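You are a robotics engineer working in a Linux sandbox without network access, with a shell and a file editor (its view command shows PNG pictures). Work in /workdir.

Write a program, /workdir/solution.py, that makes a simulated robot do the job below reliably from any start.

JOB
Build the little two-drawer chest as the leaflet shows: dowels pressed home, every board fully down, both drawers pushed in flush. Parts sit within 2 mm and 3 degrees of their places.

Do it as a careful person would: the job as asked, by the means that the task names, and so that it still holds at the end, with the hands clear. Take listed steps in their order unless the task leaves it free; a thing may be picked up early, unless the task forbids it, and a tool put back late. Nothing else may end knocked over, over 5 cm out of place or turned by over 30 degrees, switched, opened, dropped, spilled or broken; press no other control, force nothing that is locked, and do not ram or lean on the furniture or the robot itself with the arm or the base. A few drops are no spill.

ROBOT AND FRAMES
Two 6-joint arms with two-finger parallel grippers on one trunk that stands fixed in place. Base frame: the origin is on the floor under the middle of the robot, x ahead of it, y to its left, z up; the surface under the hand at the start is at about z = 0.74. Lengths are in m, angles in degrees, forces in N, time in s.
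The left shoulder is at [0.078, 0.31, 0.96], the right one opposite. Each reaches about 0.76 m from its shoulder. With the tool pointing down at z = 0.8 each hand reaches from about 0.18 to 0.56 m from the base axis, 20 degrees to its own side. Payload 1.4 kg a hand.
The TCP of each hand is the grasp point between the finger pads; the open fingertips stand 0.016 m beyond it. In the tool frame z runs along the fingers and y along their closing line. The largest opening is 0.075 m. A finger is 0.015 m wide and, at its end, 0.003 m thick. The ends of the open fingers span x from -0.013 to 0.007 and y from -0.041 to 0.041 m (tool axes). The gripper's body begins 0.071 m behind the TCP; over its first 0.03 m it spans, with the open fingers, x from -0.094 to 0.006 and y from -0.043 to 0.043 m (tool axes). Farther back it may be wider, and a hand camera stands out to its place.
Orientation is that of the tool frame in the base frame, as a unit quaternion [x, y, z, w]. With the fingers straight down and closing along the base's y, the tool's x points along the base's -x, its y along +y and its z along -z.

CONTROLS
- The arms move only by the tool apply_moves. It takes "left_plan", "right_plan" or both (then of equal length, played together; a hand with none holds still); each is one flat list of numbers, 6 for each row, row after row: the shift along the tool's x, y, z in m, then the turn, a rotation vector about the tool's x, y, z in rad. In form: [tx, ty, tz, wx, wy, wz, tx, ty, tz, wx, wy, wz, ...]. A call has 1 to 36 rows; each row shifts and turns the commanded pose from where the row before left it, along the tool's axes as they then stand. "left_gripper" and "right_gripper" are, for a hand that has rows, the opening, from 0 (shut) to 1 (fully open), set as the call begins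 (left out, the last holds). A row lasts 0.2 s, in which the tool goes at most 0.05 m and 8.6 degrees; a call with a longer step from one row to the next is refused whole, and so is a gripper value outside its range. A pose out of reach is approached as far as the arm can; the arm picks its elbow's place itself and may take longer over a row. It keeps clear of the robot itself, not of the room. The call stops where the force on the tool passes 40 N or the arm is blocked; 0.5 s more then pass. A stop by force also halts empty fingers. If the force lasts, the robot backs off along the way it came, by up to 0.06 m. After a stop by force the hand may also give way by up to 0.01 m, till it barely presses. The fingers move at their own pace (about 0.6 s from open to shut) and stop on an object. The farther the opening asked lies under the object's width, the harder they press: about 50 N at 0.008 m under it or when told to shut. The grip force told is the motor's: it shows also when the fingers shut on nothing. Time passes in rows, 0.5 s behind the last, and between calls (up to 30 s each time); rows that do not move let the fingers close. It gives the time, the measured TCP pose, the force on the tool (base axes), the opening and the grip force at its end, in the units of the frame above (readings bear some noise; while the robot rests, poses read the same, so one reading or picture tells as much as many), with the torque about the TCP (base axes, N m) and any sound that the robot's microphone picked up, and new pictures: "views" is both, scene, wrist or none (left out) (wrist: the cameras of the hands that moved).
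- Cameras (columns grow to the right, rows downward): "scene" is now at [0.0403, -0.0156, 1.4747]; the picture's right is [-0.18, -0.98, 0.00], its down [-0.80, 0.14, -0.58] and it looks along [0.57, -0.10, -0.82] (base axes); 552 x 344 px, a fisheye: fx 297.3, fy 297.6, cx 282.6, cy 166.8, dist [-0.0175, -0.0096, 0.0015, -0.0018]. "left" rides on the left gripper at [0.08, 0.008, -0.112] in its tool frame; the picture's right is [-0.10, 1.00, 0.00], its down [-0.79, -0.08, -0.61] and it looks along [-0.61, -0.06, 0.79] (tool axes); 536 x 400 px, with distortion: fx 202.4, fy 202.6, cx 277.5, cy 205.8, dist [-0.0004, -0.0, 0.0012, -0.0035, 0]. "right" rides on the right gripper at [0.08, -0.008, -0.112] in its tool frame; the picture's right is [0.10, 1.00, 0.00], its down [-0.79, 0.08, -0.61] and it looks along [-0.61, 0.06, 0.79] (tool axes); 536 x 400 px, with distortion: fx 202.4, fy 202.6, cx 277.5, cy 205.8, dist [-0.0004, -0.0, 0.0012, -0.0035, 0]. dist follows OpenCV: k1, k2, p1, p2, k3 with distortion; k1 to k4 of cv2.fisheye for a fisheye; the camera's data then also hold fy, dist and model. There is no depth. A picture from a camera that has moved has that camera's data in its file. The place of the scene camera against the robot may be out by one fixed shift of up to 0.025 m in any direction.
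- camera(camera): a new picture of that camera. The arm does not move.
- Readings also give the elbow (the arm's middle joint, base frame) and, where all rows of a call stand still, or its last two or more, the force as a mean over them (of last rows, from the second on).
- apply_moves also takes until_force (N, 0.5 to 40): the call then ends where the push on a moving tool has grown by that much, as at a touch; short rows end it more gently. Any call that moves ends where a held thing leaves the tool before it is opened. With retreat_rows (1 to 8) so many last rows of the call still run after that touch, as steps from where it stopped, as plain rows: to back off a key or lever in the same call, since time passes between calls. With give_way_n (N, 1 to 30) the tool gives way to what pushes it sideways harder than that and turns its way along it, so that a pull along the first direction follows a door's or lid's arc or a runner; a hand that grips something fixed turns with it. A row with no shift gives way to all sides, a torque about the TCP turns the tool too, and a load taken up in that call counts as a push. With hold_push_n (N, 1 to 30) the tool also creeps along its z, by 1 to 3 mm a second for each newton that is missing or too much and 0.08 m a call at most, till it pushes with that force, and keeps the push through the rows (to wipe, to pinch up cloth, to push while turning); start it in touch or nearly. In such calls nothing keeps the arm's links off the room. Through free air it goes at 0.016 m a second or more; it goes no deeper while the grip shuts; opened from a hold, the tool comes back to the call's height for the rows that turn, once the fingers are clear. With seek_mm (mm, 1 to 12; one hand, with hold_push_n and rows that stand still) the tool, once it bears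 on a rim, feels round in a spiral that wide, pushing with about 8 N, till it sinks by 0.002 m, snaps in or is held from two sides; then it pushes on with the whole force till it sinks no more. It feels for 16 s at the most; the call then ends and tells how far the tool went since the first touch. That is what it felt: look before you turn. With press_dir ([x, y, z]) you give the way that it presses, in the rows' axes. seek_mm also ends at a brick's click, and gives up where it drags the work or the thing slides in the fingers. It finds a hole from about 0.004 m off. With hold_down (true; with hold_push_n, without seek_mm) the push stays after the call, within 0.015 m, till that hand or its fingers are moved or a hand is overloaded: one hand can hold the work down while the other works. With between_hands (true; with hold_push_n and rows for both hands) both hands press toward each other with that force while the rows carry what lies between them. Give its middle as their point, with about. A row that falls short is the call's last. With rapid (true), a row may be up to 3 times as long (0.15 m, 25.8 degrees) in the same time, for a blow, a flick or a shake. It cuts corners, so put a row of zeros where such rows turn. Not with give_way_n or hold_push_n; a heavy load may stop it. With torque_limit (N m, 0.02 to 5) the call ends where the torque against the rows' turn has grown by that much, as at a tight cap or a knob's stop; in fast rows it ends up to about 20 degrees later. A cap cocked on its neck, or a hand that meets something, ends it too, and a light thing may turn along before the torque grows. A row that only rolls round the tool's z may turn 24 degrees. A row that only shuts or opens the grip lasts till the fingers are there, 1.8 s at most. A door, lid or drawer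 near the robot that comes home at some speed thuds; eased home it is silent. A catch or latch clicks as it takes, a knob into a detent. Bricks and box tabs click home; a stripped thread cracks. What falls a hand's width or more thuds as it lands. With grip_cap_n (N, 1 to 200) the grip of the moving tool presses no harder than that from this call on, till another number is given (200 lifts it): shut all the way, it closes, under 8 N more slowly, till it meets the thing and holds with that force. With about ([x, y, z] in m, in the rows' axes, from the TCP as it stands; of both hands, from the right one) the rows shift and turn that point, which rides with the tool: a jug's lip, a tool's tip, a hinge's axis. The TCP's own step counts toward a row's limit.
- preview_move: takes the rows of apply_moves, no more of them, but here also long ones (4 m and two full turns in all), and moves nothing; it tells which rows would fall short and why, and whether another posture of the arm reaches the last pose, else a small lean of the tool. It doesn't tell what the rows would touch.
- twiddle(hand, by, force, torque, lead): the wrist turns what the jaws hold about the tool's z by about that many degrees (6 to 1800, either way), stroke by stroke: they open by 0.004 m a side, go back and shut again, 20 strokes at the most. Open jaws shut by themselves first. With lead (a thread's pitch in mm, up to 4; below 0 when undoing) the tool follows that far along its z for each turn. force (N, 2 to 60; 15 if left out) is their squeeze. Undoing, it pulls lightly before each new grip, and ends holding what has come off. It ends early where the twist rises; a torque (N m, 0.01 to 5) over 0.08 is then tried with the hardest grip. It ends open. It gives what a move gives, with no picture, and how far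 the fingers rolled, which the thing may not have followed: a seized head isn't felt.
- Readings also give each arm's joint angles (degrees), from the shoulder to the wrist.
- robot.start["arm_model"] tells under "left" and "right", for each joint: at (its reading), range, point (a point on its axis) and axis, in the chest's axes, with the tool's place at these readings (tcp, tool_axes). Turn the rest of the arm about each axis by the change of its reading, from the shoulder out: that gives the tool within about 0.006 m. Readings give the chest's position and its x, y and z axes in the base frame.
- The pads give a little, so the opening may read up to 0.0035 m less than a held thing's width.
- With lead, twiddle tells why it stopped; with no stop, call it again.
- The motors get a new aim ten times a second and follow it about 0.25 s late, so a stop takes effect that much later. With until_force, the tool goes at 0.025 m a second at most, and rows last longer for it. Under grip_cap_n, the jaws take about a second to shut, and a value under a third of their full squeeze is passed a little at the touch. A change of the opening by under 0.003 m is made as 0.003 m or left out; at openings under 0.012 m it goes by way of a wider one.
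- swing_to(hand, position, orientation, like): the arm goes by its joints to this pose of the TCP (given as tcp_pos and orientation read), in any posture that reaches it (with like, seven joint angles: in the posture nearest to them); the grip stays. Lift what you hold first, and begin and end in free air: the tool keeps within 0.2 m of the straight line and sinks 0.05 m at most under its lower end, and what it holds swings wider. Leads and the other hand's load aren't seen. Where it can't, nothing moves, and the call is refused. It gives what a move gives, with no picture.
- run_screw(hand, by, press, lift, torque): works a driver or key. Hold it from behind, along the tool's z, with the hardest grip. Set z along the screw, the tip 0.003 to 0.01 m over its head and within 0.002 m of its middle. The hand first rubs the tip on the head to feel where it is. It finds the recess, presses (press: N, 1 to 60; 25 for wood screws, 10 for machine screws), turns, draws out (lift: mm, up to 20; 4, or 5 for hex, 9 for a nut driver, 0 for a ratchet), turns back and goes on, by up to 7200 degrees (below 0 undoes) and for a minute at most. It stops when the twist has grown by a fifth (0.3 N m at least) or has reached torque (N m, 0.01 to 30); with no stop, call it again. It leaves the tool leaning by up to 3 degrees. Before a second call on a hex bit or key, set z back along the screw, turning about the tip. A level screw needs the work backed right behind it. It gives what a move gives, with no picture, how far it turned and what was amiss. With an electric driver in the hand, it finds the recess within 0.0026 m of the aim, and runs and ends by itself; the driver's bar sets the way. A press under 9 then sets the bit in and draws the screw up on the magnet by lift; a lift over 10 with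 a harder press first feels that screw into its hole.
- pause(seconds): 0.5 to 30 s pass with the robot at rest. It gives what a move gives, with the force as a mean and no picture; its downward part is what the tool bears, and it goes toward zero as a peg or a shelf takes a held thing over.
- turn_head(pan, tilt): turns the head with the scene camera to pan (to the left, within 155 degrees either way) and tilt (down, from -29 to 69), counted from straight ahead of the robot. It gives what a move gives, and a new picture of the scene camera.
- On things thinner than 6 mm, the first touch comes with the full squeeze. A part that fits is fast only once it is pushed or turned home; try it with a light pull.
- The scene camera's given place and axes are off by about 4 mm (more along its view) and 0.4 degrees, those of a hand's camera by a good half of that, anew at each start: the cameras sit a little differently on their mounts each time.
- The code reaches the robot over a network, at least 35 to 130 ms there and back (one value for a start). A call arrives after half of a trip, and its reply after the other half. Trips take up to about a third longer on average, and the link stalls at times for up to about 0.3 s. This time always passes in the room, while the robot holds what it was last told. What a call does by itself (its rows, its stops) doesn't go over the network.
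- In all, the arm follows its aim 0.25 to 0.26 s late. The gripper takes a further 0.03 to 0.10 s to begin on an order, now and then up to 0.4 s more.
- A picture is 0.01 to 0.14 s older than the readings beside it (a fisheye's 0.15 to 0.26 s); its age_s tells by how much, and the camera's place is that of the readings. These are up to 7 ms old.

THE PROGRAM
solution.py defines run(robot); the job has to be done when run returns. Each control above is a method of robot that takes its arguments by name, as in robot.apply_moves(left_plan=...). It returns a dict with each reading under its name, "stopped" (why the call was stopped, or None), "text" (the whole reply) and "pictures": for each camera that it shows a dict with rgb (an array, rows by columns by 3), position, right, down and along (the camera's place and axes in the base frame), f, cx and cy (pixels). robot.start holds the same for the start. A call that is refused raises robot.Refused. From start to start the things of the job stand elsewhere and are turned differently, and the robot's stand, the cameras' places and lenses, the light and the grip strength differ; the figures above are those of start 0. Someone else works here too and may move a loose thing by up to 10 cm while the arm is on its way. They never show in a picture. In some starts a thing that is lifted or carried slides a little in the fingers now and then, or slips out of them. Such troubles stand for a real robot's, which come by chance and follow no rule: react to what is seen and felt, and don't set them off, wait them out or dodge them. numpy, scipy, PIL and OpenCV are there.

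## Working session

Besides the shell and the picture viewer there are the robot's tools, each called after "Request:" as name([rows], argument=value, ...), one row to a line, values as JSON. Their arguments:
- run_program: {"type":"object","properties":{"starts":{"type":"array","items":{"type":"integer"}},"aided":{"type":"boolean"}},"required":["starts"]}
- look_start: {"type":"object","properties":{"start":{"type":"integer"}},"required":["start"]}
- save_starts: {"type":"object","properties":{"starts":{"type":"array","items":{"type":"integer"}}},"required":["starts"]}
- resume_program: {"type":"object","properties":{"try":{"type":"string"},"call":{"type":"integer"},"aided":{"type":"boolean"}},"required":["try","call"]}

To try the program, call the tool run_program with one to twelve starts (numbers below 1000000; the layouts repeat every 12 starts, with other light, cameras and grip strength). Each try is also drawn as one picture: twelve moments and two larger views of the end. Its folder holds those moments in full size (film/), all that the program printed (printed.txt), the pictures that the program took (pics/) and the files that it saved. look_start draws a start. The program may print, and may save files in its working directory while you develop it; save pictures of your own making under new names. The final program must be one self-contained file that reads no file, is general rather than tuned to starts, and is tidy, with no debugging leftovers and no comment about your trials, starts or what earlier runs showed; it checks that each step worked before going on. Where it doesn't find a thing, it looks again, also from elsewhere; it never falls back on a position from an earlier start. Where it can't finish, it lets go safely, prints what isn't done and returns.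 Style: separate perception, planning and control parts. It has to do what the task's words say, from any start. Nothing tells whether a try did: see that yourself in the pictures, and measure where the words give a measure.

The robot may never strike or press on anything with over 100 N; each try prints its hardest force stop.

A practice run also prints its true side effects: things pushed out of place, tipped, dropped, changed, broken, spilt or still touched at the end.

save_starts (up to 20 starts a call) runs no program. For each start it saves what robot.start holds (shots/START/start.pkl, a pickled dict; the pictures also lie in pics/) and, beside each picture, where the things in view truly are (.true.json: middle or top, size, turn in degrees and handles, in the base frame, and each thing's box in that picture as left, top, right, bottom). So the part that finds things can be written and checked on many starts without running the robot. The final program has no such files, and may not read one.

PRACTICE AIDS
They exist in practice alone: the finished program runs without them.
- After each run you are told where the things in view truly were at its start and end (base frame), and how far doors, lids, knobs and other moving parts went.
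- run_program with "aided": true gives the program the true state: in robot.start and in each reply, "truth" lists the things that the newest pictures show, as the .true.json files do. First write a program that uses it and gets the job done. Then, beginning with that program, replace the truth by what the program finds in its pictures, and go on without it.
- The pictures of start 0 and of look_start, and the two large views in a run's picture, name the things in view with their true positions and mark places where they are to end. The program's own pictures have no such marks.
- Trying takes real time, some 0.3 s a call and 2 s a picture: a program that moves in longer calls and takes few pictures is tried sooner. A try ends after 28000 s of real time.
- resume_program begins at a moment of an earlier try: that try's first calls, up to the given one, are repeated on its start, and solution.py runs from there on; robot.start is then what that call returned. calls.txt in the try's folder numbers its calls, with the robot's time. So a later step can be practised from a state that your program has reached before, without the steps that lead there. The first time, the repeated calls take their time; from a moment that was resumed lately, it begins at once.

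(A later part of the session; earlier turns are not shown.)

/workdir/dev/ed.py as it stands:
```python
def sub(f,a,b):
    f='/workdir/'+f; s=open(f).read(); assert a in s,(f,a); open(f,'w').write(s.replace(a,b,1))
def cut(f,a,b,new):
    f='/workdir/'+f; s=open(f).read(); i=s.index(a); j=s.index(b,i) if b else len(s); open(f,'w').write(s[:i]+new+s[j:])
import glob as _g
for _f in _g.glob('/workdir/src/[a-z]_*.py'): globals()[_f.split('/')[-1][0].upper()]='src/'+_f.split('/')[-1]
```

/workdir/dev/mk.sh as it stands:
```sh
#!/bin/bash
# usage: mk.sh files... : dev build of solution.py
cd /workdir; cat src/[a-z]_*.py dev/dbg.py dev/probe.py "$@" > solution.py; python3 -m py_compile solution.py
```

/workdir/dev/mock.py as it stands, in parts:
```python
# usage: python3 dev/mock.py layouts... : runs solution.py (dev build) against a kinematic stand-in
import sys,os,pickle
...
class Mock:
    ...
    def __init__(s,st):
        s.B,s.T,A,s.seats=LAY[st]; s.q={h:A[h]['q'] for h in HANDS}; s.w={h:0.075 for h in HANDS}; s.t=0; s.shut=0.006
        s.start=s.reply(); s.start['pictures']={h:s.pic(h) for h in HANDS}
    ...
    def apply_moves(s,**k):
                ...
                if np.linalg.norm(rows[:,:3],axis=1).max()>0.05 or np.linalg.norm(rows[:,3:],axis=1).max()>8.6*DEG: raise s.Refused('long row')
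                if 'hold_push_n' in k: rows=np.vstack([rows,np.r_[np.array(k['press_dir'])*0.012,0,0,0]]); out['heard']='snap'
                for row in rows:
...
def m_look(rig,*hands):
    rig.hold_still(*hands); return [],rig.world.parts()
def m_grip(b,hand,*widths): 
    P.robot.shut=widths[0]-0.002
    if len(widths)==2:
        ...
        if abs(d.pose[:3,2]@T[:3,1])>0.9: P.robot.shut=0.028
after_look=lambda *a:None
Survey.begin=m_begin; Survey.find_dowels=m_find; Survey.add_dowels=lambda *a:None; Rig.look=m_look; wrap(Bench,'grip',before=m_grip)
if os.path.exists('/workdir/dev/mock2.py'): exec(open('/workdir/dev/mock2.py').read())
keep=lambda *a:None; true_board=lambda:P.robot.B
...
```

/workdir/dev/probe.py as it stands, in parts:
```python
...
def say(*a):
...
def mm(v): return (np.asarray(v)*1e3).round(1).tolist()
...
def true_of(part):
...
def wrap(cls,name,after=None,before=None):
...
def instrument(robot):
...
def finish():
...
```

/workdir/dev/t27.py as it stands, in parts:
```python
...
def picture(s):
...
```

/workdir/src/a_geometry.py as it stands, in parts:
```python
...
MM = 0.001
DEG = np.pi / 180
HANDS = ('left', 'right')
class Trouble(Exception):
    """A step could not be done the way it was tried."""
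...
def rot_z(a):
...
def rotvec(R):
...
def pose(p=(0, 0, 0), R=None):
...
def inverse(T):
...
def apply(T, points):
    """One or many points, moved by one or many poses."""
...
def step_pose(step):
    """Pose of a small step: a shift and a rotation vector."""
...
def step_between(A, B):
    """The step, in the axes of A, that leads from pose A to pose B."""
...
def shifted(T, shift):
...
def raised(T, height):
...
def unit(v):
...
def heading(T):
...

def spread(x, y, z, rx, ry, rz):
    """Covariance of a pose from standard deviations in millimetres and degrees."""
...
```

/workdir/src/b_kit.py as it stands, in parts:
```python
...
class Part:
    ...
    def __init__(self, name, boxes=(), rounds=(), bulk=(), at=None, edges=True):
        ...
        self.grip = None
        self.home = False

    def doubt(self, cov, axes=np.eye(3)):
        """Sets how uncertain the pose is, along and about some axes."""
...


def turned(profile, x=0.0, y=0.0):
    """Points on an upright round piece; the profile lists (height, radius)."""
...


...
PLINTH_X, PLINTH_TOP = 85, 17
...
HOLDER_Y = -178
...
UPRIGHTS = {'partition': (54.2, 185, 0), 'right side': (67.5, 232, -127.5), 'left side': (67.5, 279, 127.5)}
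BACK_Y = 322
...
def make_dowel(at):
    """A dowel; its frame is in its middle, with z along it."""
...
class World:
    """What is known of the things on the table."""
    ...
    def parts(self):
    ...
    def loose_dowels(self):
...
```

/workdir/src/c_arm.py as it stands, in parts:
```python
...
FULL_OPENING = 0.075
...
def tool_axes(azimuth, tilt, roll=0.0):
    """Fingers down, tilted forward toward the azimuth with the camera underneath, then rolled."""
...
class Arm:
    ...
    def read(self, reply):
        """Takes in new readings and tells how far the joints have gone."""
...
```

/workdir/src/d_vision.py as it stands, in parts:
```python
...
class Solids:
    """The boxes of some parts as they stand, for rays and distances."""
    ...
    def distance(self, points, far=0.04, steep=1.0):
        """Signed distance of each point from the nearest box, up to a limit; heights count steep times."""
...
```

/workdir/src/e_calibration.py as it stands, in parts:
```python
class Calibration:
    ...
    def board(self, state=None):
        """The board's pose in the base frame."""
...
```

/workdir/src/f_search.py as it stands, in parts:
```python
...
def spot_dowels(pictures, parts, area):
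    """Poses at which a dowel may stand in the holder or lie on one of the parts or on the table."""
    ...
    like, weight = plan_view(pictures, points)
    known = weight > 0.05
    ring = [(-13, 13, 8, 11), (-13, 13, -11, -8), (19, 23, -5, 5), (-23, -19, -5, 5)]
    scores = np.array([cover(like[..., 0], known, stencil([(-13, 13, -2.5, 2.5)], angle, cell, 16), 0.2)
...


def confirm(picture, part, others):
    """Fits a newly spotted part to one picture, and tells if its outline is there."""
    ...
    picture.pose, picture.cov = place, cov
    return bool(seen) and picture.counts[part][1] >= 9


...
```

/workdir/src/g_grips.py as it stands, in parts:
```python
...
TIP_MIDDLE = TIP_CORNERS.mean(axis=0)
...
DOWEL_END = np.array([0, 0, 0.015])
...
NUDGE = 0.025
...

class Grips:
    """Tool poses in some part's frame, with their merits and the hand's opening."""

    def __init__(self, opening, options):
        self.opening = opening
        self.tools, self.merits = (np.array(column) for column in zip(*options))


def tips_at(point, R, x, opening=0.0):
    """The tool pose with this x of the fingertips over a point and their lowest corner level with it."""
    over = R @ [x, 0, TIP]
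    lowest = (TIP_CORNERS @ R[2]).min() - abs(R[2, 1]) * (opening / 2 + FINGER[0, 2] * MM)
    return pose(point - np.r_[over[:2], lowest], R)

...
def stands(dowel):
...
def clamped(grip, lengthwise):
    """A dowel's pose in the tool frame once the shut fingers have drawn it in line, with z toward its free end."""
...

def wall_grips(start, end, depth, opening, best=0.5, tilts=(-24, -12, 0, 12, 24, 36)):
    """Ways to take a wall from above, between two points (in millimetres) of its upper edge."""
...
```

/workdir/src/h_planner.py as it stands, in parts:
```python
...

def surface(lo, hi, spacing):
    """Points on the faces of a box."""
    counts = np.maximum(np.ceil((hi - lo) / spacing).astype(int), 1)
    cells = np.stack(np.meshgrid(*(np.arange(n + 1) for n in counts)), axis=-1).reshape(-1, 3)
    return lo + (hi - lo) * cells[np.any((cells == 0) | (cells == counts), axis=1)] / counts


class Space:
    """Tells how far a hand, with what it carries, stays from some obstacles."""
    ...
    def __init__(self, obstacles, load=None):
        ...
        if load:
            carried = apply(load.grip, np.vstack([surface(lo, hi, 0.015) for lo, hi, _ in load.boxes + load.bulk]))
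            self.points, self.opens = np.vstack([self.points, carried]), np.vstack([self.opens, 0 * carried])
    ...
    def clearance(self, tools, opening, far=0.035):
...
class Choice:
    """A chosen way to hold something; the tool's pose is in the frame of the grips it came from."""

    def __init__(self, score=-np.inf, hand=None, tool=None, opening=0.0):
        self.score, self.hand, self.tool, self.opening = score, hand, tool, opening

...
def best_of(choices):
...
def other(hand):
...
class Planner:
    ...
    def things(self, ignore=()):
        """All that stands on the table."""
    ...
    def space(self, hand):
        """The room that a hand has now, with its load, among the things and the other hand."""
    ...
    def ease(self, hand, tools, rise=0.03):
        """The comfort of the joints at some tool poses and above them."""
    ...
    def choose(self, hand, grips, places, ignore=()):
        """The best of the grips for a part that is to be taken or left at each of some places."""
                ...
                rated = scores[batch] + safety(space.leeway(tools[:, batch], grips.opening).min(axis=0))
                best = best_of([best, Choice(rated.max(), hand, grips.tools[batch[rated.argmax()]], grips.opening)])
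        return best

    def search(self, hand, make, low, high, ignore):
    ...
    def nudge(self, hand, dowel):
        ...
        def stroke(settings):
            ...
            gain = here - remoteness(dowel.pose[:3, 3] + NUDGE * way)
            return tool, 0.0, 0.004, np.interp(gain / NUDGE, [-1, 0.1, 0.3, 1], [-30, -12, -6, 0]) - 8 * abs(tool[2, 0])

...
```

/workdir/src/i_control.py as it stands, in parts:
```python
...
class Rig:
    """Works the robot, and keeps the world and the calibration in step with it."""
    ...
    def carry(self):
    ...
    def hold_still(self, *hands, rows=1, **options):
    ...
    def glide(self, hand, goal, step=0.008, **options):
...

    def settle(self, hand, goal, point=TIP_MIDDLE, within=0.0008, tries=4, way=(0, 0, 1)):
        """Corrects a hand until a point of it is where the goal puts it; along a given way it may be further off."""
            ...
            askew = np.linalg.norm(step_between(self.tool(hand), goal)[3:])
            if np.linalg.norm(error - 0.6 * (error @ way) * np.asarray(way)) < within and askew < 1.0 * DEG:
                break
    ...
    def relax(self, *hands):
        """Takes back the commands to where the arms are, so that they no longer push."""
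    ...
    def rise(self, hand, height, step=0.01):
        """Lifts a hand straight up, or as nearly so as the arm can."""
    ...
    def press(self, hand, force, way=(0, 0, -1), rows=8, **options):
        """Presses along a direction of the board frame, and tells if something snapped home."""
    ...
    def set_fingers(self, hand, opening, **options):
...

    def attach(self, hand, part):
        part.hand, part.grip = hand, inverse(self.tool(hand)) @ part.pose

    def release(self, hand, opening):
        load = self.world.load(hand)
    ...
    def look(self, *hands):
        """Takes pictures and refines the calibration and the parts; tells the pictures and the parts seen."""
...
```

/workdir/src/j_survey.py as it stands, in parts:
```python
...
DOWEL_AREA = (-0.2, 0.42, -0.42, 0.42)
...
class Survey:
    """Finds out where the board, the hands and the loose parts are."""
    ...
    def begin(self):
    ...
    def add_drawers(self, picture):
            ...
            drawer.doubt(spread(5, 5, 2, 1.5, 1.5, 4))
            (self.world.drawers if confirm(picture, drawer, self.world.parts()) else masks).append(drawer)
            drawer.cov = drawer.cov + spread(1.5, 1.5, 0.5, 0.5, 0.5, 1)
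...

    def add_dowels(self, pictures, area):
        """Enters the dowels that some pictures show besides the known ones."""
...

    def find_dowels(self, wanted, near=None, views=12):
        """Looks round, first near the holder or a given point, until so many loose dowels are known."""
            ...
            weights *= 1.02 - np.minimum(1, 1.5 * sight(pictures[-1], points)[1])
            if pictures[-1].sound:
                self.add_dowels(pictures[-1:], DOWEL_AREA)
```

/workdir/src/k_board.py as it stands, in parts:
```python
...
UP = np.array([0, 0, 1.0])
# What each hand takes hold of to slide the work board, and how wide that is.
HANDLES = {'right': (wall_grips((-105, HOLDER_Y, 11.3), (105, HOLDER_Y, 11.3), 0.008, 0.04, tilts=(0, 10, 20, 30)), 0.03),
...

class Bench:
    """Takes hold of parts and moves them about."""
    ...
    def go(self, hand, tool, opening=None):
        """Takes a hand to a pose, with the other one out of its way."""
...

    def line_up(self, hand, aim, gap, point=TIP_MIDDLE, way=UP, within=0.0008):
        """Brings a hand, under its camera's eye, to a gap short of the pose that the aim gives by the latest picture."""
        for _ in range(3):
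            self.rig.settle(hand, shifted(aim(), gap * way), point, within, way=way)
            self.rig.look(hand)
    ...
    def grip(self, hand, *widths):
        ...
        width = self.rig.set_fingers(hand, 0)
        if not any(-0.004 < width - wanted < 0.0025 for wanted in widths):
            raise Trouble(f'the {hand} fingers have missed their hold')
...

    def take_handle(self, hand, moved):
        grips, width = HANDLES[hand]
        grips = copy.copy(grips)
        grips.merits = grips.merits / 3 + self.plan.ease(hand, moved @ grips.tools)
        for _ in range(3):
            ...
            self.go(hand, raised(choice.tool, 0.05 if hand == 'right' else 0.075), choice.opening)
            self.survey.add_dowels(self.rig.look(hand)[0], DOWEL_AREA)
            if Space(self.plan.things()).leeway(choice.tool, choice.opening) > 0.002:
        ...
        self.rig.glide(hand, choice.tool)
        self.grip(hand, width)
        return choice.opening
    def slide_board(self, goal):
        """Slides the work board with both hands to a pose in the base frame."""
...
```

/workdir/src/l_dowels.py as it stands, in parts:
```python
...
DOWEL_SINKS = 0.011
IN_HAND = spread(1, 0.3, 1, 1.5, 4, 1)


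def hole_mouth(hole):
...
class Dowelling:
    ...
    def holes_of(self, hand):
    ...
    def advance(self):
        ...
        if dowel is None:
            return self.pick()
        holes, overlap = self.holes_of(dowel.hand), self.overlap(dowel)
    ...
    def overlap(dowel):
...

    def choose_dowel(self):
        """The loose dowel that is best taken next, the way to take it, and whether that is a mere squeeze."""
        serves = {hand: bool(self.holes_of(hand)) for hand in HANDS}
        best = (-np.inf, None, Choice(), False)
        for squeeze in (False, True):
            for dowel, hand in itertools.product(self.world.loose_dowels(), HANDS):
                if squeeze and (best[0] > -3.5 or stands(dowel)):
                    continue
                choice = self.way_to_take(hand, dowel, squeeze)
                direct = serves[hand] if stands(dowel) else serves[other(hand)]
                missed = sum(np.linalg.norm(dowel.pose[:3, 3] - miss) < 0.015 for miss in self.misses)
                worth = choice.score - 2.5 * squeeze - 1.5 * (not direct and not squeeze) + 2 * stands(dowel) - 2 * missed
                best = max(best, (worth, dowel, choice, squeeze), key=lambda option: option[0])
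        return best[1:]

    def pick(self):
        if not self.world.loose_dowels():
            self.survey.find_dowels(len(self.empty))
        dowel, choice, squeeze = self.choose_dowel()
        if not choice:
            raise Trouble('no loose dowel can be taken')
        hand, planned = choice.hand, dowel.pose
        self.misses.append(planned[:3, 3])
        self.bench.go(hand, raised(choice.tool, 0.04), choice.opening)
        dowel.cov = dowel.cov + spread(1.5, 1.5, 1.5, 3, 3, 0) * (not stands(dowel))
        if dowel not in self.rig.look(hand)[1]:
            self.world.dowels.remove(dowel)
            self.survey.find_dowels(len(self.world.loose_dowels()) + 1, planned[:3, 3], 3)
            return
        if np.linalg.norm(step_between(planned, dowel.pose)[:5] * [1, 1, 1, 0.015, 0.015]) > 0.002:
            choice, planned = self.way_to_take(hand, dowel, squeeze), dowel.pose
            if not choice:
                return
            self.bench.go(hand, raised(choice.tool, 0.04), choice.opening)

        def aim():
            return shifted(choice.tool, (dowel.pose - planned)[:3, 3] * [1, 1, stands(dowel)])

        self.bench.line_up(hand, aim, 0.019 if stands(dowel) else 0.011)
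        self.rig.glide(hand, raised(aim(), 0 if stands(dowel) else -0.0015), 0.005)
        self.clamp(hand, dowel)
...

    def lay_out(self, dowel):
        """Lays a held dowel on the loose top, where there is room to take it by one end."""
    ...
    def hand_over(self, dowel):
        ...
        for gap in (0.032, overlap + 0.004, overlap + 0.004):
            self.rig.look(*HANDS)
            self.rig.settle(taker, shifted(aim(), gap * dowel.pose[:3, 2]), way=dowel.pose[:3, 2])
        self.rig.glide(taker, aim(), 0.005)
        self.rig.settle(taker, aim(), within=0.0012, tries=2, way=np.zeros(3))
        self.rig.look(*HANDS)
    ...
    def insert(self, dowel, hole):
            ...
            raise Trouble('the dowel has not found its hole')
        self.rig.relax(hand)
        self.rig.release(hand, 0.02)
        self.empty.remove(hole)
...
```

```bash
cd /workdir; python3 - <<'E'
exec(open('dev/ed.py').read())
# kit
cut(B,"    def doubt(self","def turned(",'''    def doubt(self, cov, frame=None):
        """Sets how uncertain the pose is, along and about the axes of a frame (or of the board, at the part)."""
        local = inverse(self.pose) @ (pose(self.pose[:3, 3]) if frame is None else frame)
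        turn = np.kron(np.eye(2), local[:3, :3])
        turn[:3, 3:] = np.cross(local[:3, 3], local[:3, :3].T).T
        self.cov = turn @ cov @ turn.T

    def shell(self, spacing=0.015):
        """Points all over the part, in its own frame."""
        return np.vstack([surface(lo, hi, spacing) for lo, hi, _ in self.boxes + self.bulk])


''')
cut(H,"def surface(","class Space","")
sub(A,"def spread(",'''def surface(lo, hi, spacing):
    """Points on the faces of a box."""
    counts = np.maximum(np.ceil((hi - lo) / spacing).astype(int), 1)
    cells = np.stack(np.meshgrid(*(np.arange(n + 1) for n in counts)), axis=-1).reshape(-1, 3)
    return lo + (hi - lo) * cells[np.any((cells == 0) | (cells == counts), axis=1)] / counts


def spread(''')
sub(H,"apply(load.grip, np.vstack([surface(lo, hi, 0.015) for lo, hi, _ in load.boxes + load.bulk]))","apply(load.grip, load.shell())")
# grips
cut(G,"class Grips:","def tips_at",'''class Grips:
    """Tool poses in some part's frame, with their merits, the hand's opening and the width to be held."""

    def __init__(self, opening, options, width=0.0):
        self.opening, self.options, self.width = opening, options, width
        self.tools, self.merits = (np.array(column) for column in zip(*options))

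    def __add__(self, more):
        return Grips(self.opening, self.options + more.options, self.width)


''')
cut(G,"def wall_grips(",None,'''def wall_grips(start, end, depth, width, best=0.5, tilts=(-24, -12, 0, 12, 20, 28, 36)):
    """Ways to take a wall from above, between two points of its upper edge; all lengths in millimetres."""
    start, end = np.array(start) * MM, np.array(end) * MM
    length = np.linalg.norm(end - start)
    options = []
    for way in (end - start, start - end):
        for tilt in tilts:
            R = tool_axes(np.arctan2(way[1], way[0]), tilt * DEG)
            for share in np.linspace(0, 1, 2 * int(length / 0.025) + 1):
                point = start + share * (end - start) - [0, 0, depth * MM]
                options.append((pose(point - R @ TIP_MIDDLE, R), -abs(tilt - 8) / 20 - abs(share - best) * length / 0.04))
    return Grips((width + 11) * MM, options, width * MM)


def touches(point, way, tilts=(0, 10, 20, 30)):
    """Ways to put the tips of the shut fingers to a point, for pushing along a direction."""
    turns = [tool_axes(azimuth * DEG, tilt * DEG, roll * DEG)
             for azimuth in range(-90, 91, 15) for tilt in tilts for roll in (-90, -45, 0, 45, 90)]
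    return Grips(0.0, [(pose(point - R @ TIP_MIDDLE - way * np.abs(R[:, 0] @ way) * 0.006, R), 8 * (R[:, 2] @ way - 1)) for R in turns])
''')
sub(H,"""    def __init__(self, score=-np.inf, hand=None, tool=None, opening=0.0):
        self.score, self.hand, self.tool, self.opening = score, hand, tool, opening""","""    def __init__(self, score=-np.inf, hand=None, tool=None, opening=0.0, width=0.0):
        self.score, self.hand, self.tool, self.opening, self.width = score, hand, tool, opening, width""")
sub(H,"grips.tools[batch[rated.argmax()]], grips.opening)])\n        return best\n",'''grips.tools[batch[rated.argmax()]], grips.opening, grips.width)])
        return best

    def either(self, grips, places, ignore=()):
        return best_of([self.choose(hand, grips, places, ignore) for hand in HANDS])

    def transfer(self, part, last_grips, goals, grips, stages):
        """The grip that takes a part through its goals or, if none does well, to a stage where it is taken anew."""
        direct = self.either(last_grips, [part.pose, *goals], [part])
        if direct.score > -2.5 or not stages:
            return direct, None

        def rough(ways, places):
            return max((ways.merits + self.ease(hand, np.array(places)[:, None] @ ways.tools).sum(axis=0)).max() for hand in HANDS)

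        around, shell = Solids(self.things([part])), part.shell()
        free = [stage for stage in stages if around.distance(apply(raised(stage, 0.003), shell), 0.01, 4).min() > 0.005]
        best = direct.score, direct, None
        for stage in sorted(free, key=lambda stage: -rough(grips, [part.pose, stage]) - rough(last_grips, [stage, *goals]))[:6]:
            first = self.either(grips, [part.pose, stage], [part])
            score = first.score / 3 + self.either(last_grips, [stage, *goals], [part]).score - 1.5
            best = max(best, (score, first, stage), key=lambda option: option[0])
        return best[1:]
''')
sub(H,"return tool, 0.0, 0.004, np.interp(gain / NUDGE, [-1, 0.1, 0.3, 1], [-30, -12, -6, 0]) - 8 * abs(tool[2, 0])","""merit = np.interp(gain / NUDGE, [-1, 0.1, 0.3, 1], [-30, -12, -6, 0])
            return tool, 0.0, 0.004, merit - 8 * abs(tool[2, 0]) - 0.25 * max(tilt / DEG - 54, 0)""")
# control
sub(I,"within=0.0008, tries=4, way=(0, 0, 1)):","within=0.0008, tries=4, way=(0, 0, 1), turn=DEG):")
sub(I,"and askew < 1.0 * DEG:","and askew < turn:")
cut(I,"    def attach(","    def release","")
# search
sub(F,"    known = weight > 0.05\n","""    known = (weight > 0.05) & (points[..., 2] < 0.05)
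    for drawer in (part for part in parts if part.name == 'drawer'):
        known &= Solids([drawer]).distance(points, 0.01) > 0.003
""")
sub(F,"return bool(seen) and picture.counts[part][1] >= 9","return bool(seen) and picture.counts[part][1] >= max(9, share * picture.counts[part][0])")
sub(F,"def confirm(picture, part, others):","def confirm(picture, part, others, share):")
sub(J,"confirm(picture, drawer, self.world.parts())","confirm(picture, drawer, self.world.parts(), 0.5)")
cut(J,"    def add_dowels(","    def find_dowels",'''    def update_dowels(self, picture, area=DOWEL_AREA):
        """Strikes out the loose dowels that a picture does not show where it should, and enters the new ones."""
        if not picture.sound:
            return
        for dowel in self.world.loose_dowels():
            looked, found = picture.counts.get(dowel, (0, 0))
            if looked >= 10 and found < 0.45 * looked:
                self.world.dowels.remove(dowel)
        picture.solids, picture.free = Solids(self.world.parts() + picture.blockers[1:]), None
        for place in spot_dowels([picture], self.plan.things()[1:], area):
            dowel = make_dowel(place)
            dowel.doubt(spread(2, 2, 1, 3, 3, 8) if abs(place[2, 2]) < 0.5 else spread(1, 1, 3, 3, 3, 1))
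            if confirm(picture, dowel, self.world.parts(), 0.62):
                if Solids(self.world.parts()).distance(apply(dowel.pose, [[0, 0, z] for z in (-0.006, 0, 0.006)])).max() > 0.002:
                    self.world.dowels.append(dowel)

''')
sub(J,"""            if pictures[-1].sound:
                self.add_dowels(pictures[-1:], DOWEL_AREA)""","            self.update_dowels(pictures[-1])")
# bench
cut(K,"# What each hand","class Bench",'''# What each hand takes hold of to slide the work board.
HANDLES = {'right': wall_grips((-105, HOLDER_Y, 11.3), (105, HOLDER_Y, 11.3), 8, 30, tilts=(0, 10, 20, 30)),
           'left': wall_grips((-75, BACK_Y, 16), (-74, BACK_Y, 16), 7, 16, tilts=(12, 16, 20))}
IN_HAND = spread(1.2, 0.3, 1.2, 0.5, 2, 0.4)


''')
sub(K,"way=UP, within=0.0008):","way=UP, within=0.0008, turn=DEG):")
sub(K,"point, within, way=way)","point, within, way=way, turn=turn)")
sub(K,"if not any(-0.004 < width - wanted < 0.0025 for wanted in widths):","if not any(max(wanted - 0.004, 0.001) < width < wanted + 0.0025 for wanted in widths):")
sub(K,"""        grips, width = HANDLES[hand]
        grips = copy.copy(grips)
""","        grips = copy.copy(HANDLES[hand])\n")
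sub(K,"self.survey.add_dowels(self.rig.look(hand)[0], DOWEL_AREA)","self.survey.update_dowels(self.rig.look(hand)[0][0])")
sub(K,"self.grip(hand, width)","self.grip(hand, choice.width)")
sub(K,"    def take_handle(",'''    def check_hold(self, part, doubt=IN_HAND):
        """Measures how a part sits in the fingers."""
        part.doubt(doubt, self.rig.tool(part.hand))
        seen = self.rig.look(part.hand)[1]
        if self.rig.arms[part.hand].width < 0.001:
            raise Trouble(f'the {part.name} has slipped from the fingers')
        return part in seen

    def take(self, part, choice):
        """Grips a wall of a part from above and lifts the part."""
        hand = choice.hand
        self.go(hand, raised(part.pose @ choice.tool, 0.05), choice.opening)
        if part not in self.rig.look(hand)[1]:
            raise Trouble(f'the {part.name} is not where it was')
        self.line_up(hand, lambda: part.pose @ choice.tool, 0.028, within=0.0012)
        self.rig.glide(hand, part.pose @ choice.tool)
        self.rig.settle(hand, part.pose @ choice.tool, within=0.0015, tries=2)
        self.rig.look(hand)
        self.grip(hand, choice.width)
        off = step_between(choice.tool, inverse(part.pose) @ self.rig.tool(hand))
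        part.hand, part.grip = hand, inverse(choice.tool @ step_pose(off * [1, 0, 1, 0, 1, 0]))
        self.rig.rise(hand, 0.03)
        self.check_hold(part)

    def hover(self, part, place, gap, point=(0, 0, 0), way=UP, within=0.0008, turn=0.5 * DEG):
        """Brings a held part to a gap short of a place, and lines up a point of it."""
        self.line_up(part.hand, lambda: place @ inverse(part.grip), gap, apply(part.grip, point), way, within, turn)

    def bring(self, part, place):
        self.go(part.hand, place @ inverse(part.grip))
        self.check_hold(part)

    def let_go(self, part, doubt, rise=0.04):
        """Opens the fingers, takes the hand up from a part and looks at it."""
        hand = part.hand
        self.rig.relax(hand)
        self.rig.release(hand, self.rig.arms[hand].width + 0.012)
        part.doubt(doubt)
        self.rig.rise(hand, rise)
        return part in self.rig.look(hand)[1]

    def set_down(self, part, place):
        hand = part.hand
        self.bring(part, raised(place, 0.025))
        self.hover(part, place, 0.006, within=0.002, turn=DEG)
        self.rig.glide(hand, raised(place, -0.0015) @ inverse(part.grip), 0.003)
        self.rig.release(hand, self.rig.arms[hand].width + 0.012)
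        part.pose = pose([*part.pose[:2, 3], place[2, 3]], rot_z(heading(part.pose)))
        part.doubt(spread(1.5, 1.5, 0.3, 0.3, 0.3, 1.5))
        self.rig.rise(hand, 0.04)
        self.rig.look(hand)

    def fetch(self, part, last_grips, goals, grips=None, stages=()):
        """Takes up a part so that it can go through its goals, and sets it down for a new grip where that is needed."""
        for _ in range(4):
            choice, stage = self.plan.transfer(part, last_grips, goals, grips or last_grips, stages)
            if not choice:
                break
            self.take(part, choice)
            if stage is None:
                return
            self.set_down(part, stage)
        raise Trouble(f'no hand can bring the {part.name} to its place')

    def push_down(self, point, force):
        """Presses on a point with the shut fingers."""
        choice = self.plan.either(touches(point + 0.008 * UP, -UP), [np.eye(4)])
        if not choice:
            raise Trouble('no hand can press there')
        self.go(choice.hand, raised(choice.tool, 0.015), 0.0)
        self.line_up(choice.hand, lambda: choice.tool, -0.003, within=0.0015)
        snapped = self.rig.press(choice.hand, force, rows=20)
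        self.rig.relax(choice.hand)
        self.rig.rise(choice.hand, 0.035)
        return snapped, choice.hand

    def take_handle(''')
E
python3 - <<'E'
exec(open('/workdir/dev/ed.py').read())
sub(L,"IN_HAND = spread(1, 0.3, 1, 1.5, 4, 1)\n","DOWEL_IN_HAND = spread(1.5, 0.3, 1.5, 1.5, 5, 1.5)\n")
cut(L,"    def choose_dowel(","    def lay_out(",'''    def choose_dowel(self):
        """The worth of the loose dowel that is best taken next, the dowel, the way to take it, and whether that is a mere squeeze."""
        serves = {hand: bool(self.holes_of(hand)) for hand in HANDS}
        best = (-np.inf, None, Choice(), False)
        for squeeze in (False, True):
            for dowel, hand in itertools.product(self.world.loose_dowels(), HANDS):
                if squeeze and (best[0] > -3.5 or stands(dowel)):
                    continue
                choice = self.way_to_take(hand, dowel, squeeze)
                direct = serves[hand] if stands(dowel) else serves[other(hand)]
                worth = choice.score - 2.5 * squeeze - 1.5 * (not direct and not squeeze) + 2 * stands(dowel) - 2 * self.missed(dowel)
                best = max(best, (worth, dowel, choice, squeeze), key=lambda option: option[0])
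        return best

    def missed(self, dowel):
        return sum(np.linalg.norm(dowel.pose[:3, 3] - miss) < 0.012 for miss in self.misses)

    def take_next(self):
        """Takes the handiest loose dowel; if none is handy, looks for more or nudges one."""
        if not self.world.loose_dowels():
            self.survey.find_dowels(len(self.empty))
        worth, dowel, choice, squeeze = self.choose_dowel()
        if worth < -6 and len(self.world.loose_dowels()) < len(self.empty):
            self.survey.find_dowels(len(self.empty), views=5)
            worth, dowel, choice, squeeze = self.choose_dowel()
        if worth < -6:
            pushes = [(self.plan.nudge(hand, loose), loose) for loose in self.world.loose_dowels() for hand in HANDS if not stands(loose)]
            push, loose = max(pushes, key=lambda pair: pair[0].score - 2 * self.missed(pair[1]), default=(Choice(), None))
            if push and push.score - 2 * self.missed(loose) > worth - 1:
                return self.nudge(loose, push)
        if not choice:
            self.world.dowels = [dowel for dowel in self.world.dowels if dowel.home]
            raise Trouble('no loose dowel can be taken')
        return self.pick(dowel, choice, squeeze)

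    def approach(self, dowel, choice, replan):
        """Brings a hand over a dowel and looks; tells the choice as it stands then, or None if the dowel is gone."""
        planned = dowel.pose
        self.misses.append(planned[:3, 3])
        self.bench.go(choice.hand, raised(choice.tool, 0.04), choice.opening)
        dowel.cov = dowel.cov + spread(1.5, 1.5, 1.5, 3, 3, 0) * (not stands(dowel))
        pictures, seen = self.rig.look(choice.hand)
        known = len(self.world.dowels)
        self.survey.update_dowels(pictures[0], np.repeat(planned[:2, 3], 2) + [-0.07, 0.07, -0.07, 0.07])
        if dowel not in seen:
            self.world.dowels = [loose for loose in self.world.dowels if loose is not dowel]
            return None
        if len(self.world.dowels) > known or np.linalg.norm(step_between(planned, dowel.pose)[:5] * [1, 1, 1, 0.015, 0.015]) > 0.002:
            choice = replan()
            if choice.score < -9:
                return None
            self.bench.go(choice.hand, raised(choice.tool, 0.04), choice.opening)
        return choice

    def nudge(self, dowel, push):
        push = self.approach(dowel, push, lambda: self.plan.nudge(push.hand, dowel))
        if push:
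            stroke = unit(push.tool[:3, 0] * [1, 1, 0]) * (NUDGE + 0.006)
            self.bench.line_up(push.hand, lambda: push.tool, 0.012, within=0.0012)
            self.rig.glide(push.hand, push.tool, 0.005)
            self.rig.glide(push.hand, shifted(push.tool, stroke), 0.004)
            self.world.dowels.remove(dowel)
            self.rig.rise(push.hand, 0.035)
            self.survey.find_dowels(len(self.world.loose_dowels()) + 1, dowel.pose[:3, 3] + stroke, 4)

    def pick(self, dowel, choice, squeeze):
        hand = choice.hand
        choice = self.approach(dowel, choice, lambda: self.way_to_take(hand, dowel, squeeze))
        if not choice:
            return
        planned = dowel.pose

        def aim():
            return shifted(choice.tool, (dowel.pose - planned)[:3, 3] * [1, 1, stands(dowel)])

        self.bench.line_up(hand, aim, 0.019 if stands(dowel) else 0.011)
        self.rig.glide(hand, raised(aim(), 0 if stands(dowel) else -0.0015), 0.005)
        self.clamp(hand, dowel)
        hole = next((hole for hole in self.empty if np.linalg.norm(hole_mouth(hole)[:2] - planned[:2, 3]) < 0.004), None)
        if hole and stands(dowel):
            self.drive(dowel, hole)
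        else:
            self.rig.rise(hand, 0.04)
            self.check_hold(dowel)

    def clamp(self, hand, dowel):
        width, tool = self.bench.grip(hand, 0.008, 0.03), self.rig.tool(hand)
        grip = inverse(tool) @ dowel.pose
        if abs(grip[1, 2]) > 0.5:
            grip[:3, 2] = np.cross([0, 1, 0], tool[2, :3])
        dowel.hand, dowel.grip = hand, clamped(grip, width > 0.02)
        self.rig.carry()

    def check_hold(self, dowel):
        return self.bench.check_hold(dowel, DOWEL_IN_HAND)

''')
sub(L,"return self.pick()","return self.take_next()")
sub(L,"        self.rig.look(*HANDS)\n        self.clamp(taker, dowel)\n","        self.rig.look(*HANDS)\n        self.clamp(taker, dowel)\n        dowel.doubt(DOWEL_IN_HAND / 2, self.rig.tool(taker))\n")
cut(L,"        self.rig.relax(hand)\n        self.rig.release(hand, 0.02)",None,'''        self.drive(dowel, hole, snapped)

    def drive(self, dowel, hole, snapped=False):
        """Presses a dowel that is in its hole home, lets go, and measures how far it stands out."""
        hand, home = dowel.hand, pose(hole_mouth(hole) + DOWEL_END - DOWEL_SINKS * UP)
        snapped = snapped or self.rig.press(hand, 28, rows=15)
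        self.rig.relax(hand)
        self.rig.release(hand, 0.02)
        dowel.pose = raised(home, 0 if snapped else 0.002)
        dowel.doubt(spread(0.3, 0.3, 0.5 if snapped else 3, 0.5, 0.5, 0.5))
        self.rig.rise(hand, 0.035)
        seen = dowel in self.rig.look(hand)[1]
        if not seen and not snapped:
            self.world.dowels.remove(dowel)
            self.survey.find_dowels(len(self.world.loose_dowels()) + 1, home[:3, 3], 3)
        elif dowel.pose[2, 3] < home[2, 3] + (0.002 if snapped else 0.001):
            self.empty.remove(hole)
            dowel.home, dowel.pose = True, home
''')
E
cat > src/m_carcass.py <<'E'


# ======================================================================================
# The job: partition, sides, back and top
# ======================================================================================

UPRIGHT_GRIPS = wall_grips((-31, 0, 75), (19, 0, 75), 20, 15)
SEATED = spread(0.5, 0.5, 2, 0.6, 1.2, 0.4)


class Carcass:
    """Puts up the boards of the chest."""

    def __init__(self, bench):
        self.bench, self.survey, self.rig, self.world, self.plan = bench, bench.survey, bench.rig, bench.world, bench.plan

    def stand(self, upright):
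        """Stands the partition or a side on its two dowels."""
        goal = pose(np.array([PLINTH_X, UPRIGHTS[upright.name][2], PLINTH_TOP]) * MM)
        if not upright.hand and not upright.mounted:
            stages = [self.world.top.pose @ pose((-0.01, y, 0.015), rot_z(turn * DEG))
                      for y in (-0.06, -0.03, 0, 0.03, 0.06) for turn in range(-135, 136, 15)]
            self.bench.fetch(upright, UPRIGHT_GRIPS, [goal], stages=stages)
        if upright.hand:
            self.mount(upright, goal, 0.019)
        self.seat(upright, goal, [(-0.056, 0, 0.075), (0.044, 0, 0.075)])

    def mount(self, part, goal, pegs):
        """Lowers a held board onto pegs that stand out so far, and presses it down."""
        hand = part.hand
        self.bench.bring(part, raised(goal, pegs + 0.02))
        self.bench.hover(part, goal, pegs + 0.003, turn=0.4 * DEG)
        self.rig.press(hand, 25, seek_mm=5)
        if part.pose[2, 3] > goal[2, 3] + pegs - 0.005:
            self.rig.relax(hand)
            self.rig.rise(hand, 0.012)
            raise Trouble(f'the {part.name} has not found its pegs')
        self.rig.relax(hand)
        self.rig.release(hand, self.rig.arms[hand].width + 0.012)
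        part.mounted, part.pose = True, raised(goal, np.clip(part.pose[2, 3] - goal[2, 3], 0, pegs))
        part.doubt(SEATED)
        self.rig.rise(hand, 0.04)
        self.rig.look(hand)

    def seat(self, part, goal, points):
        """Measures a mounted board, and presses on those of some points that are still high."""
        for _ in range(2 * len(points)):
            heights = (apply(part.pose, points) - apply(goal, points))[:, 2]
            if heights.max() < 0.0008:
                part.home, part.pose = True, goal
                return
            hand = self.bench.push_down(apply(part.pose, points[heights.argmax()]), 28)[1]
            part.doubt(SEATED)
            self.rig.look(hand)
        raise Trouble(f'the {part.name} does not go fully down')
E
sed -i 's/        self.home = False/        self.mounted = self.home = False/' src/b_kit.py
cat > src/z_job.py <<'E'


# ======================================================================================
# The job as a whole
# ======================================================================================

WORK_DISTANCE, LONGEST_PULL = 0.37, 0.17


class Job:
    def __init__(self, robot):
        self.world = World()
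        self.rig = Rig(robot, self.world)
        self.survey = Survey(self.rig)
        self.bench = Bench(self.survey)
        self.dowelling, self.carcass = Dowelling(self.bench), Carcass(self.bench)
        self.origin = None

    def persist(self, step, done, setbacks=6, rounds=12):
        """Repeats a step until it is done, and sets things straight after each trouble."""
        for _ in range(rounds):
            if done():
                return
            try:
                step()
            except Trouble:
                setbacks -= 1
                if setbacks < 0:
                    raise
                self.recover()
        if not done():
            raise Trouble('the step makes no headway')

    def recover(self):
        """Frees the hands, and finds out what has become of their loads."""
        for hand in HANDS:
            arm, load = self.rig.arms[hand], self.world.load(hand)
            self.rig.relax(hand)
            if load and arm.width < 0.001:
                load.hand = None
                if load in self.world.dowels:
                    self.world.dowels.remove(load)
            if not self.world.load(hand):
                self.rig.set_fingers(hand, min(arm.width + 0.01, FULL_OPENING))
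            if self.rig.plan.space(hand).clearance(self.rig.tool(hand), arm.width) < 0.015:
                self.rig.rise(hand, 0.035)

    def draw_board_near(self):
        self.origin = self.rig.cal.board()
        self.bench.slide_board(shifted(self.origin, [-min(self.origin[0, 3] - WORK_DISTANCE, LONGEST_PULL), 0, 0]))

    def set_dowels(self):
        self.persist(self.dowelling.advance, lambda: not self.dowelling.empty, 14, 90)

    def stand_uprights(self):
        for upright in self.world.uprights:
            self.persist(lambda: self.carcass.stand(upright), lambda: upright.home)
E
cat > dev/hooks.py <<'E'
def show(d): return mm(d.pose[:3,3])
def pose_txt(T): return mm(T[:3,3]),(rotvec(T[:3,:3])/DEG).round(1).tolist()
def hooks():
    for n in ('lay_out','hand_over','insert','drive'):
        wrap(Dowelling,n,before=lambda s,*a,n=n:say('==',n,*[(d.hand,mm(d.grip[:3,3]),d.grip[:3,2].round(2).tolist(),mm(s.overlap(d))) for d in a[:1]],*a[1:]))
    for n in ('pick','nudge'):
        wrap(Dowelling,n,before=lambda s,d,c,*a,n=n:say('==',n,show(d),true_of(d)[0],c.hand,round(c.score,1),*a,'known',len(s.world.loose_dowels()),'empty',len(s.empty)))
    wrap(Survey,'find_dowels',lambda s,r,*a,**k:say('dowels',[(show(d),true_of(d)[0]) for d in s.world.loose_dowels()]))
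    wrap(Rig,'set_fingers',lambda s,r,h,o,**k:say('fingers',h[0],mm(o),mm(r),'tip',mm(apply(s.tool(h),TIP_MIDDLE))))
    wrap(Rig,'press',lambda s,r,h,*a,**k:say('press',h[0],a,r,s.arms[h].force,mm(apply(s.tool(h),TIP_MIDDLE)),[pose_txt(d.pose) for d in s.world.parts() if d.hand]))
    wrap(Bench,'take',before=lambda s,p,c:say('== take',p.name,pose_txt(p.pose),true_of(p),c.hand,round(c.score,1),mm(c.tool[:3,3]),c.tool[:3,2].round(2)))
    wrap(Bench,'set_down',before=lambda s,p,T:say('== set_down',p.name,pose_txt(T)))
    wrap(Bench,'hover',lambda s,r,p,*a,**k:say('hover',p.name,pose_txt(p.pose),true_of(p)))
    wrap(Bench,'push_down',before=lambda s,p,f:say('== push_down',mm(p),f))
    wrap(Carcass,'seat',before=lambda s,p,*a:say('== seat',p.name,pose_txt(p.pose),true_of(p)))
    wrap(Job,'recover',before=lambda s:say('== recover'))
def stages(robot,names,ck=None):
    instrument(robot); hooks(); name=''
    try:
        job=load(ck) if ck else Job(P)
        if not ck: job.survey.begin()
        for name in names:
            (getattr(job,name) if isinstance(name,str) else lambda:name(job))(); name=getattr(name,'__name__',name); keep(job,name); print(name,P.n,round(P.t),end='; ')
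    except Exception: say(traceback.format_exc()); print('FAILED',name,traceback.format_exc()[-200:])
    finally: finish()
E
echo "def run(robot): stages(robot,['draw_board_near','set_dowels','stand_uprights'])" > dev/y3.py
sed -i 's#dev/probe.py "\$@"#dev/probe.py dev/hooks.py "$@"#' dev/mk.sh
python3 - <<'E'
exec(open('/workdir/dev/ed.py').read())
sub('dev/mock.py',"Survey.add_dowels=lambda *a:None","Survey.update_dowels=lambda *a:None")
sub('dev/mock.py',"rig.hold_still(*hands); return [],rig.world.parts()","rig.hold_still(*hands); return [None],rig.world.parts()")
sub('dev/mock.py',"P.robot.shut=widths[0]-0.002","P.robot.shut=widths[0]-0.001")
sub('dev/mock.py',"np.array(k['press_dir'])*0.012,0,0,0]]); out","np.array(k['press_dir'])*s.sink,0,0,0]]); out")
sub('dev/mock.py',"s.shut=0.006","s.shut=0.006; s.sink=0.012")
sub('dev/mock.py',"after_look=lambda","""def m_nudged(dw,r,d,push):
    d.pose=shifted(d.pose,NUDGE*unit(push.tool[:3,0]*[1,1,0]))
    if d not in dw.world.dowels: dw.world.dowels.append(d)
wrap(Dowelling,'nudge',m_nudged); wrap(Carcass,'mount',before=lambda s,p,g,pegs:setattr(P.robot,'sink',pegs+0.003))
wrap(Carcass,'seat',before=lambda s,p,g,*a:setattr(p,'pose',g))
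after_look=lambda""")
E
dev/mk.sh dev/y3.py; time (python3 dev/mock.py 0 1 2 3 4 5 > /tmp/m1.txt & python3 dev/mock.py 6 7 8 9 10 11 > /tmp/m2.txt; wait); cat /tmp/m1.txt /tmp/m2.txt
```

```text
layout 0: draw_board_near 30 53; set_dowels 1139 1815; stand_uprights 1244 1959; calls 1244 t 1959.2000000000016 cpu 49
layout 1: draw_board_near 39 64; set_dowels 897 1443; stand_uprights 1006 1594; calls 1006 t 1593.6000000000008 cpu 38
layout 2: draw_board_near 29 52; FAILED set_dowels ce
    return self.take_next()
           ~~~~~~~~~~~~~~^^
  File "/workdir/solution.py", line 2012, in take_next
    raise Trouble('no loose dowel can be taken')
Trouble: no loose dowel can be taken

calls 560 t 893.1999999999955 cpu 14
layout 3: draw_board_near 29 50; set_dowels 614 999; stand_uprights 718 1143; calls 718 t 1143.3999999999949 cpu 15
layout 4: draw_board_near 29 50; set_dowels 906 1467; stand_uprights 1013 1616; calls 1013 t 1616.2000000000014 cpu 32
layout 5: draw_board_near 29 51; set_dowels 805 1260; stand_uprights 913 1409; calls 913 t 1409.1999999999985 cpu 28
layout 6: draw_board_near 29 51; set_dowels 699 1150; stand_uprights 835 1359; calls 835 t 1359.1999999999953 cpu 25
layout 7: draw_board_near 29 51; FAILED set_dowels ce
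    return self.take_next()
           ~~~~~~~~~~~~~~^^
  File "/workdir/solution.py", line 2012, in take_next
    raise Trouble('no loose dowel can be taken')
Trouble: no loose dowel can be taken

calls 531 t 833.9999999999964 cpu 19
layout 8: draw_board_near 29 52; set_dowels 867 1380; stand_uprights 972 1524; calls 972 t 1524.3999999999994 cpu 34
layout 9: draw_board_near 29 51; set_dowels 816 1294; stand_uprights 920 1438; calls 920 t 1438.3999999999971 cpu 29
layout 10: draw_board_near 29 49; set_dowels 590 946; stand_uprights 712 1133; calls 712 t 1132.7999999999931 cpu 15
layout 11: draw_board_near 30 54; set_dowels 596 964; stand_uprights 718 1150; calls 718 t 1150.3999999999926 cpu 17
real	2m58.824s
user	5m16.654s
sys	0m2.302s
```

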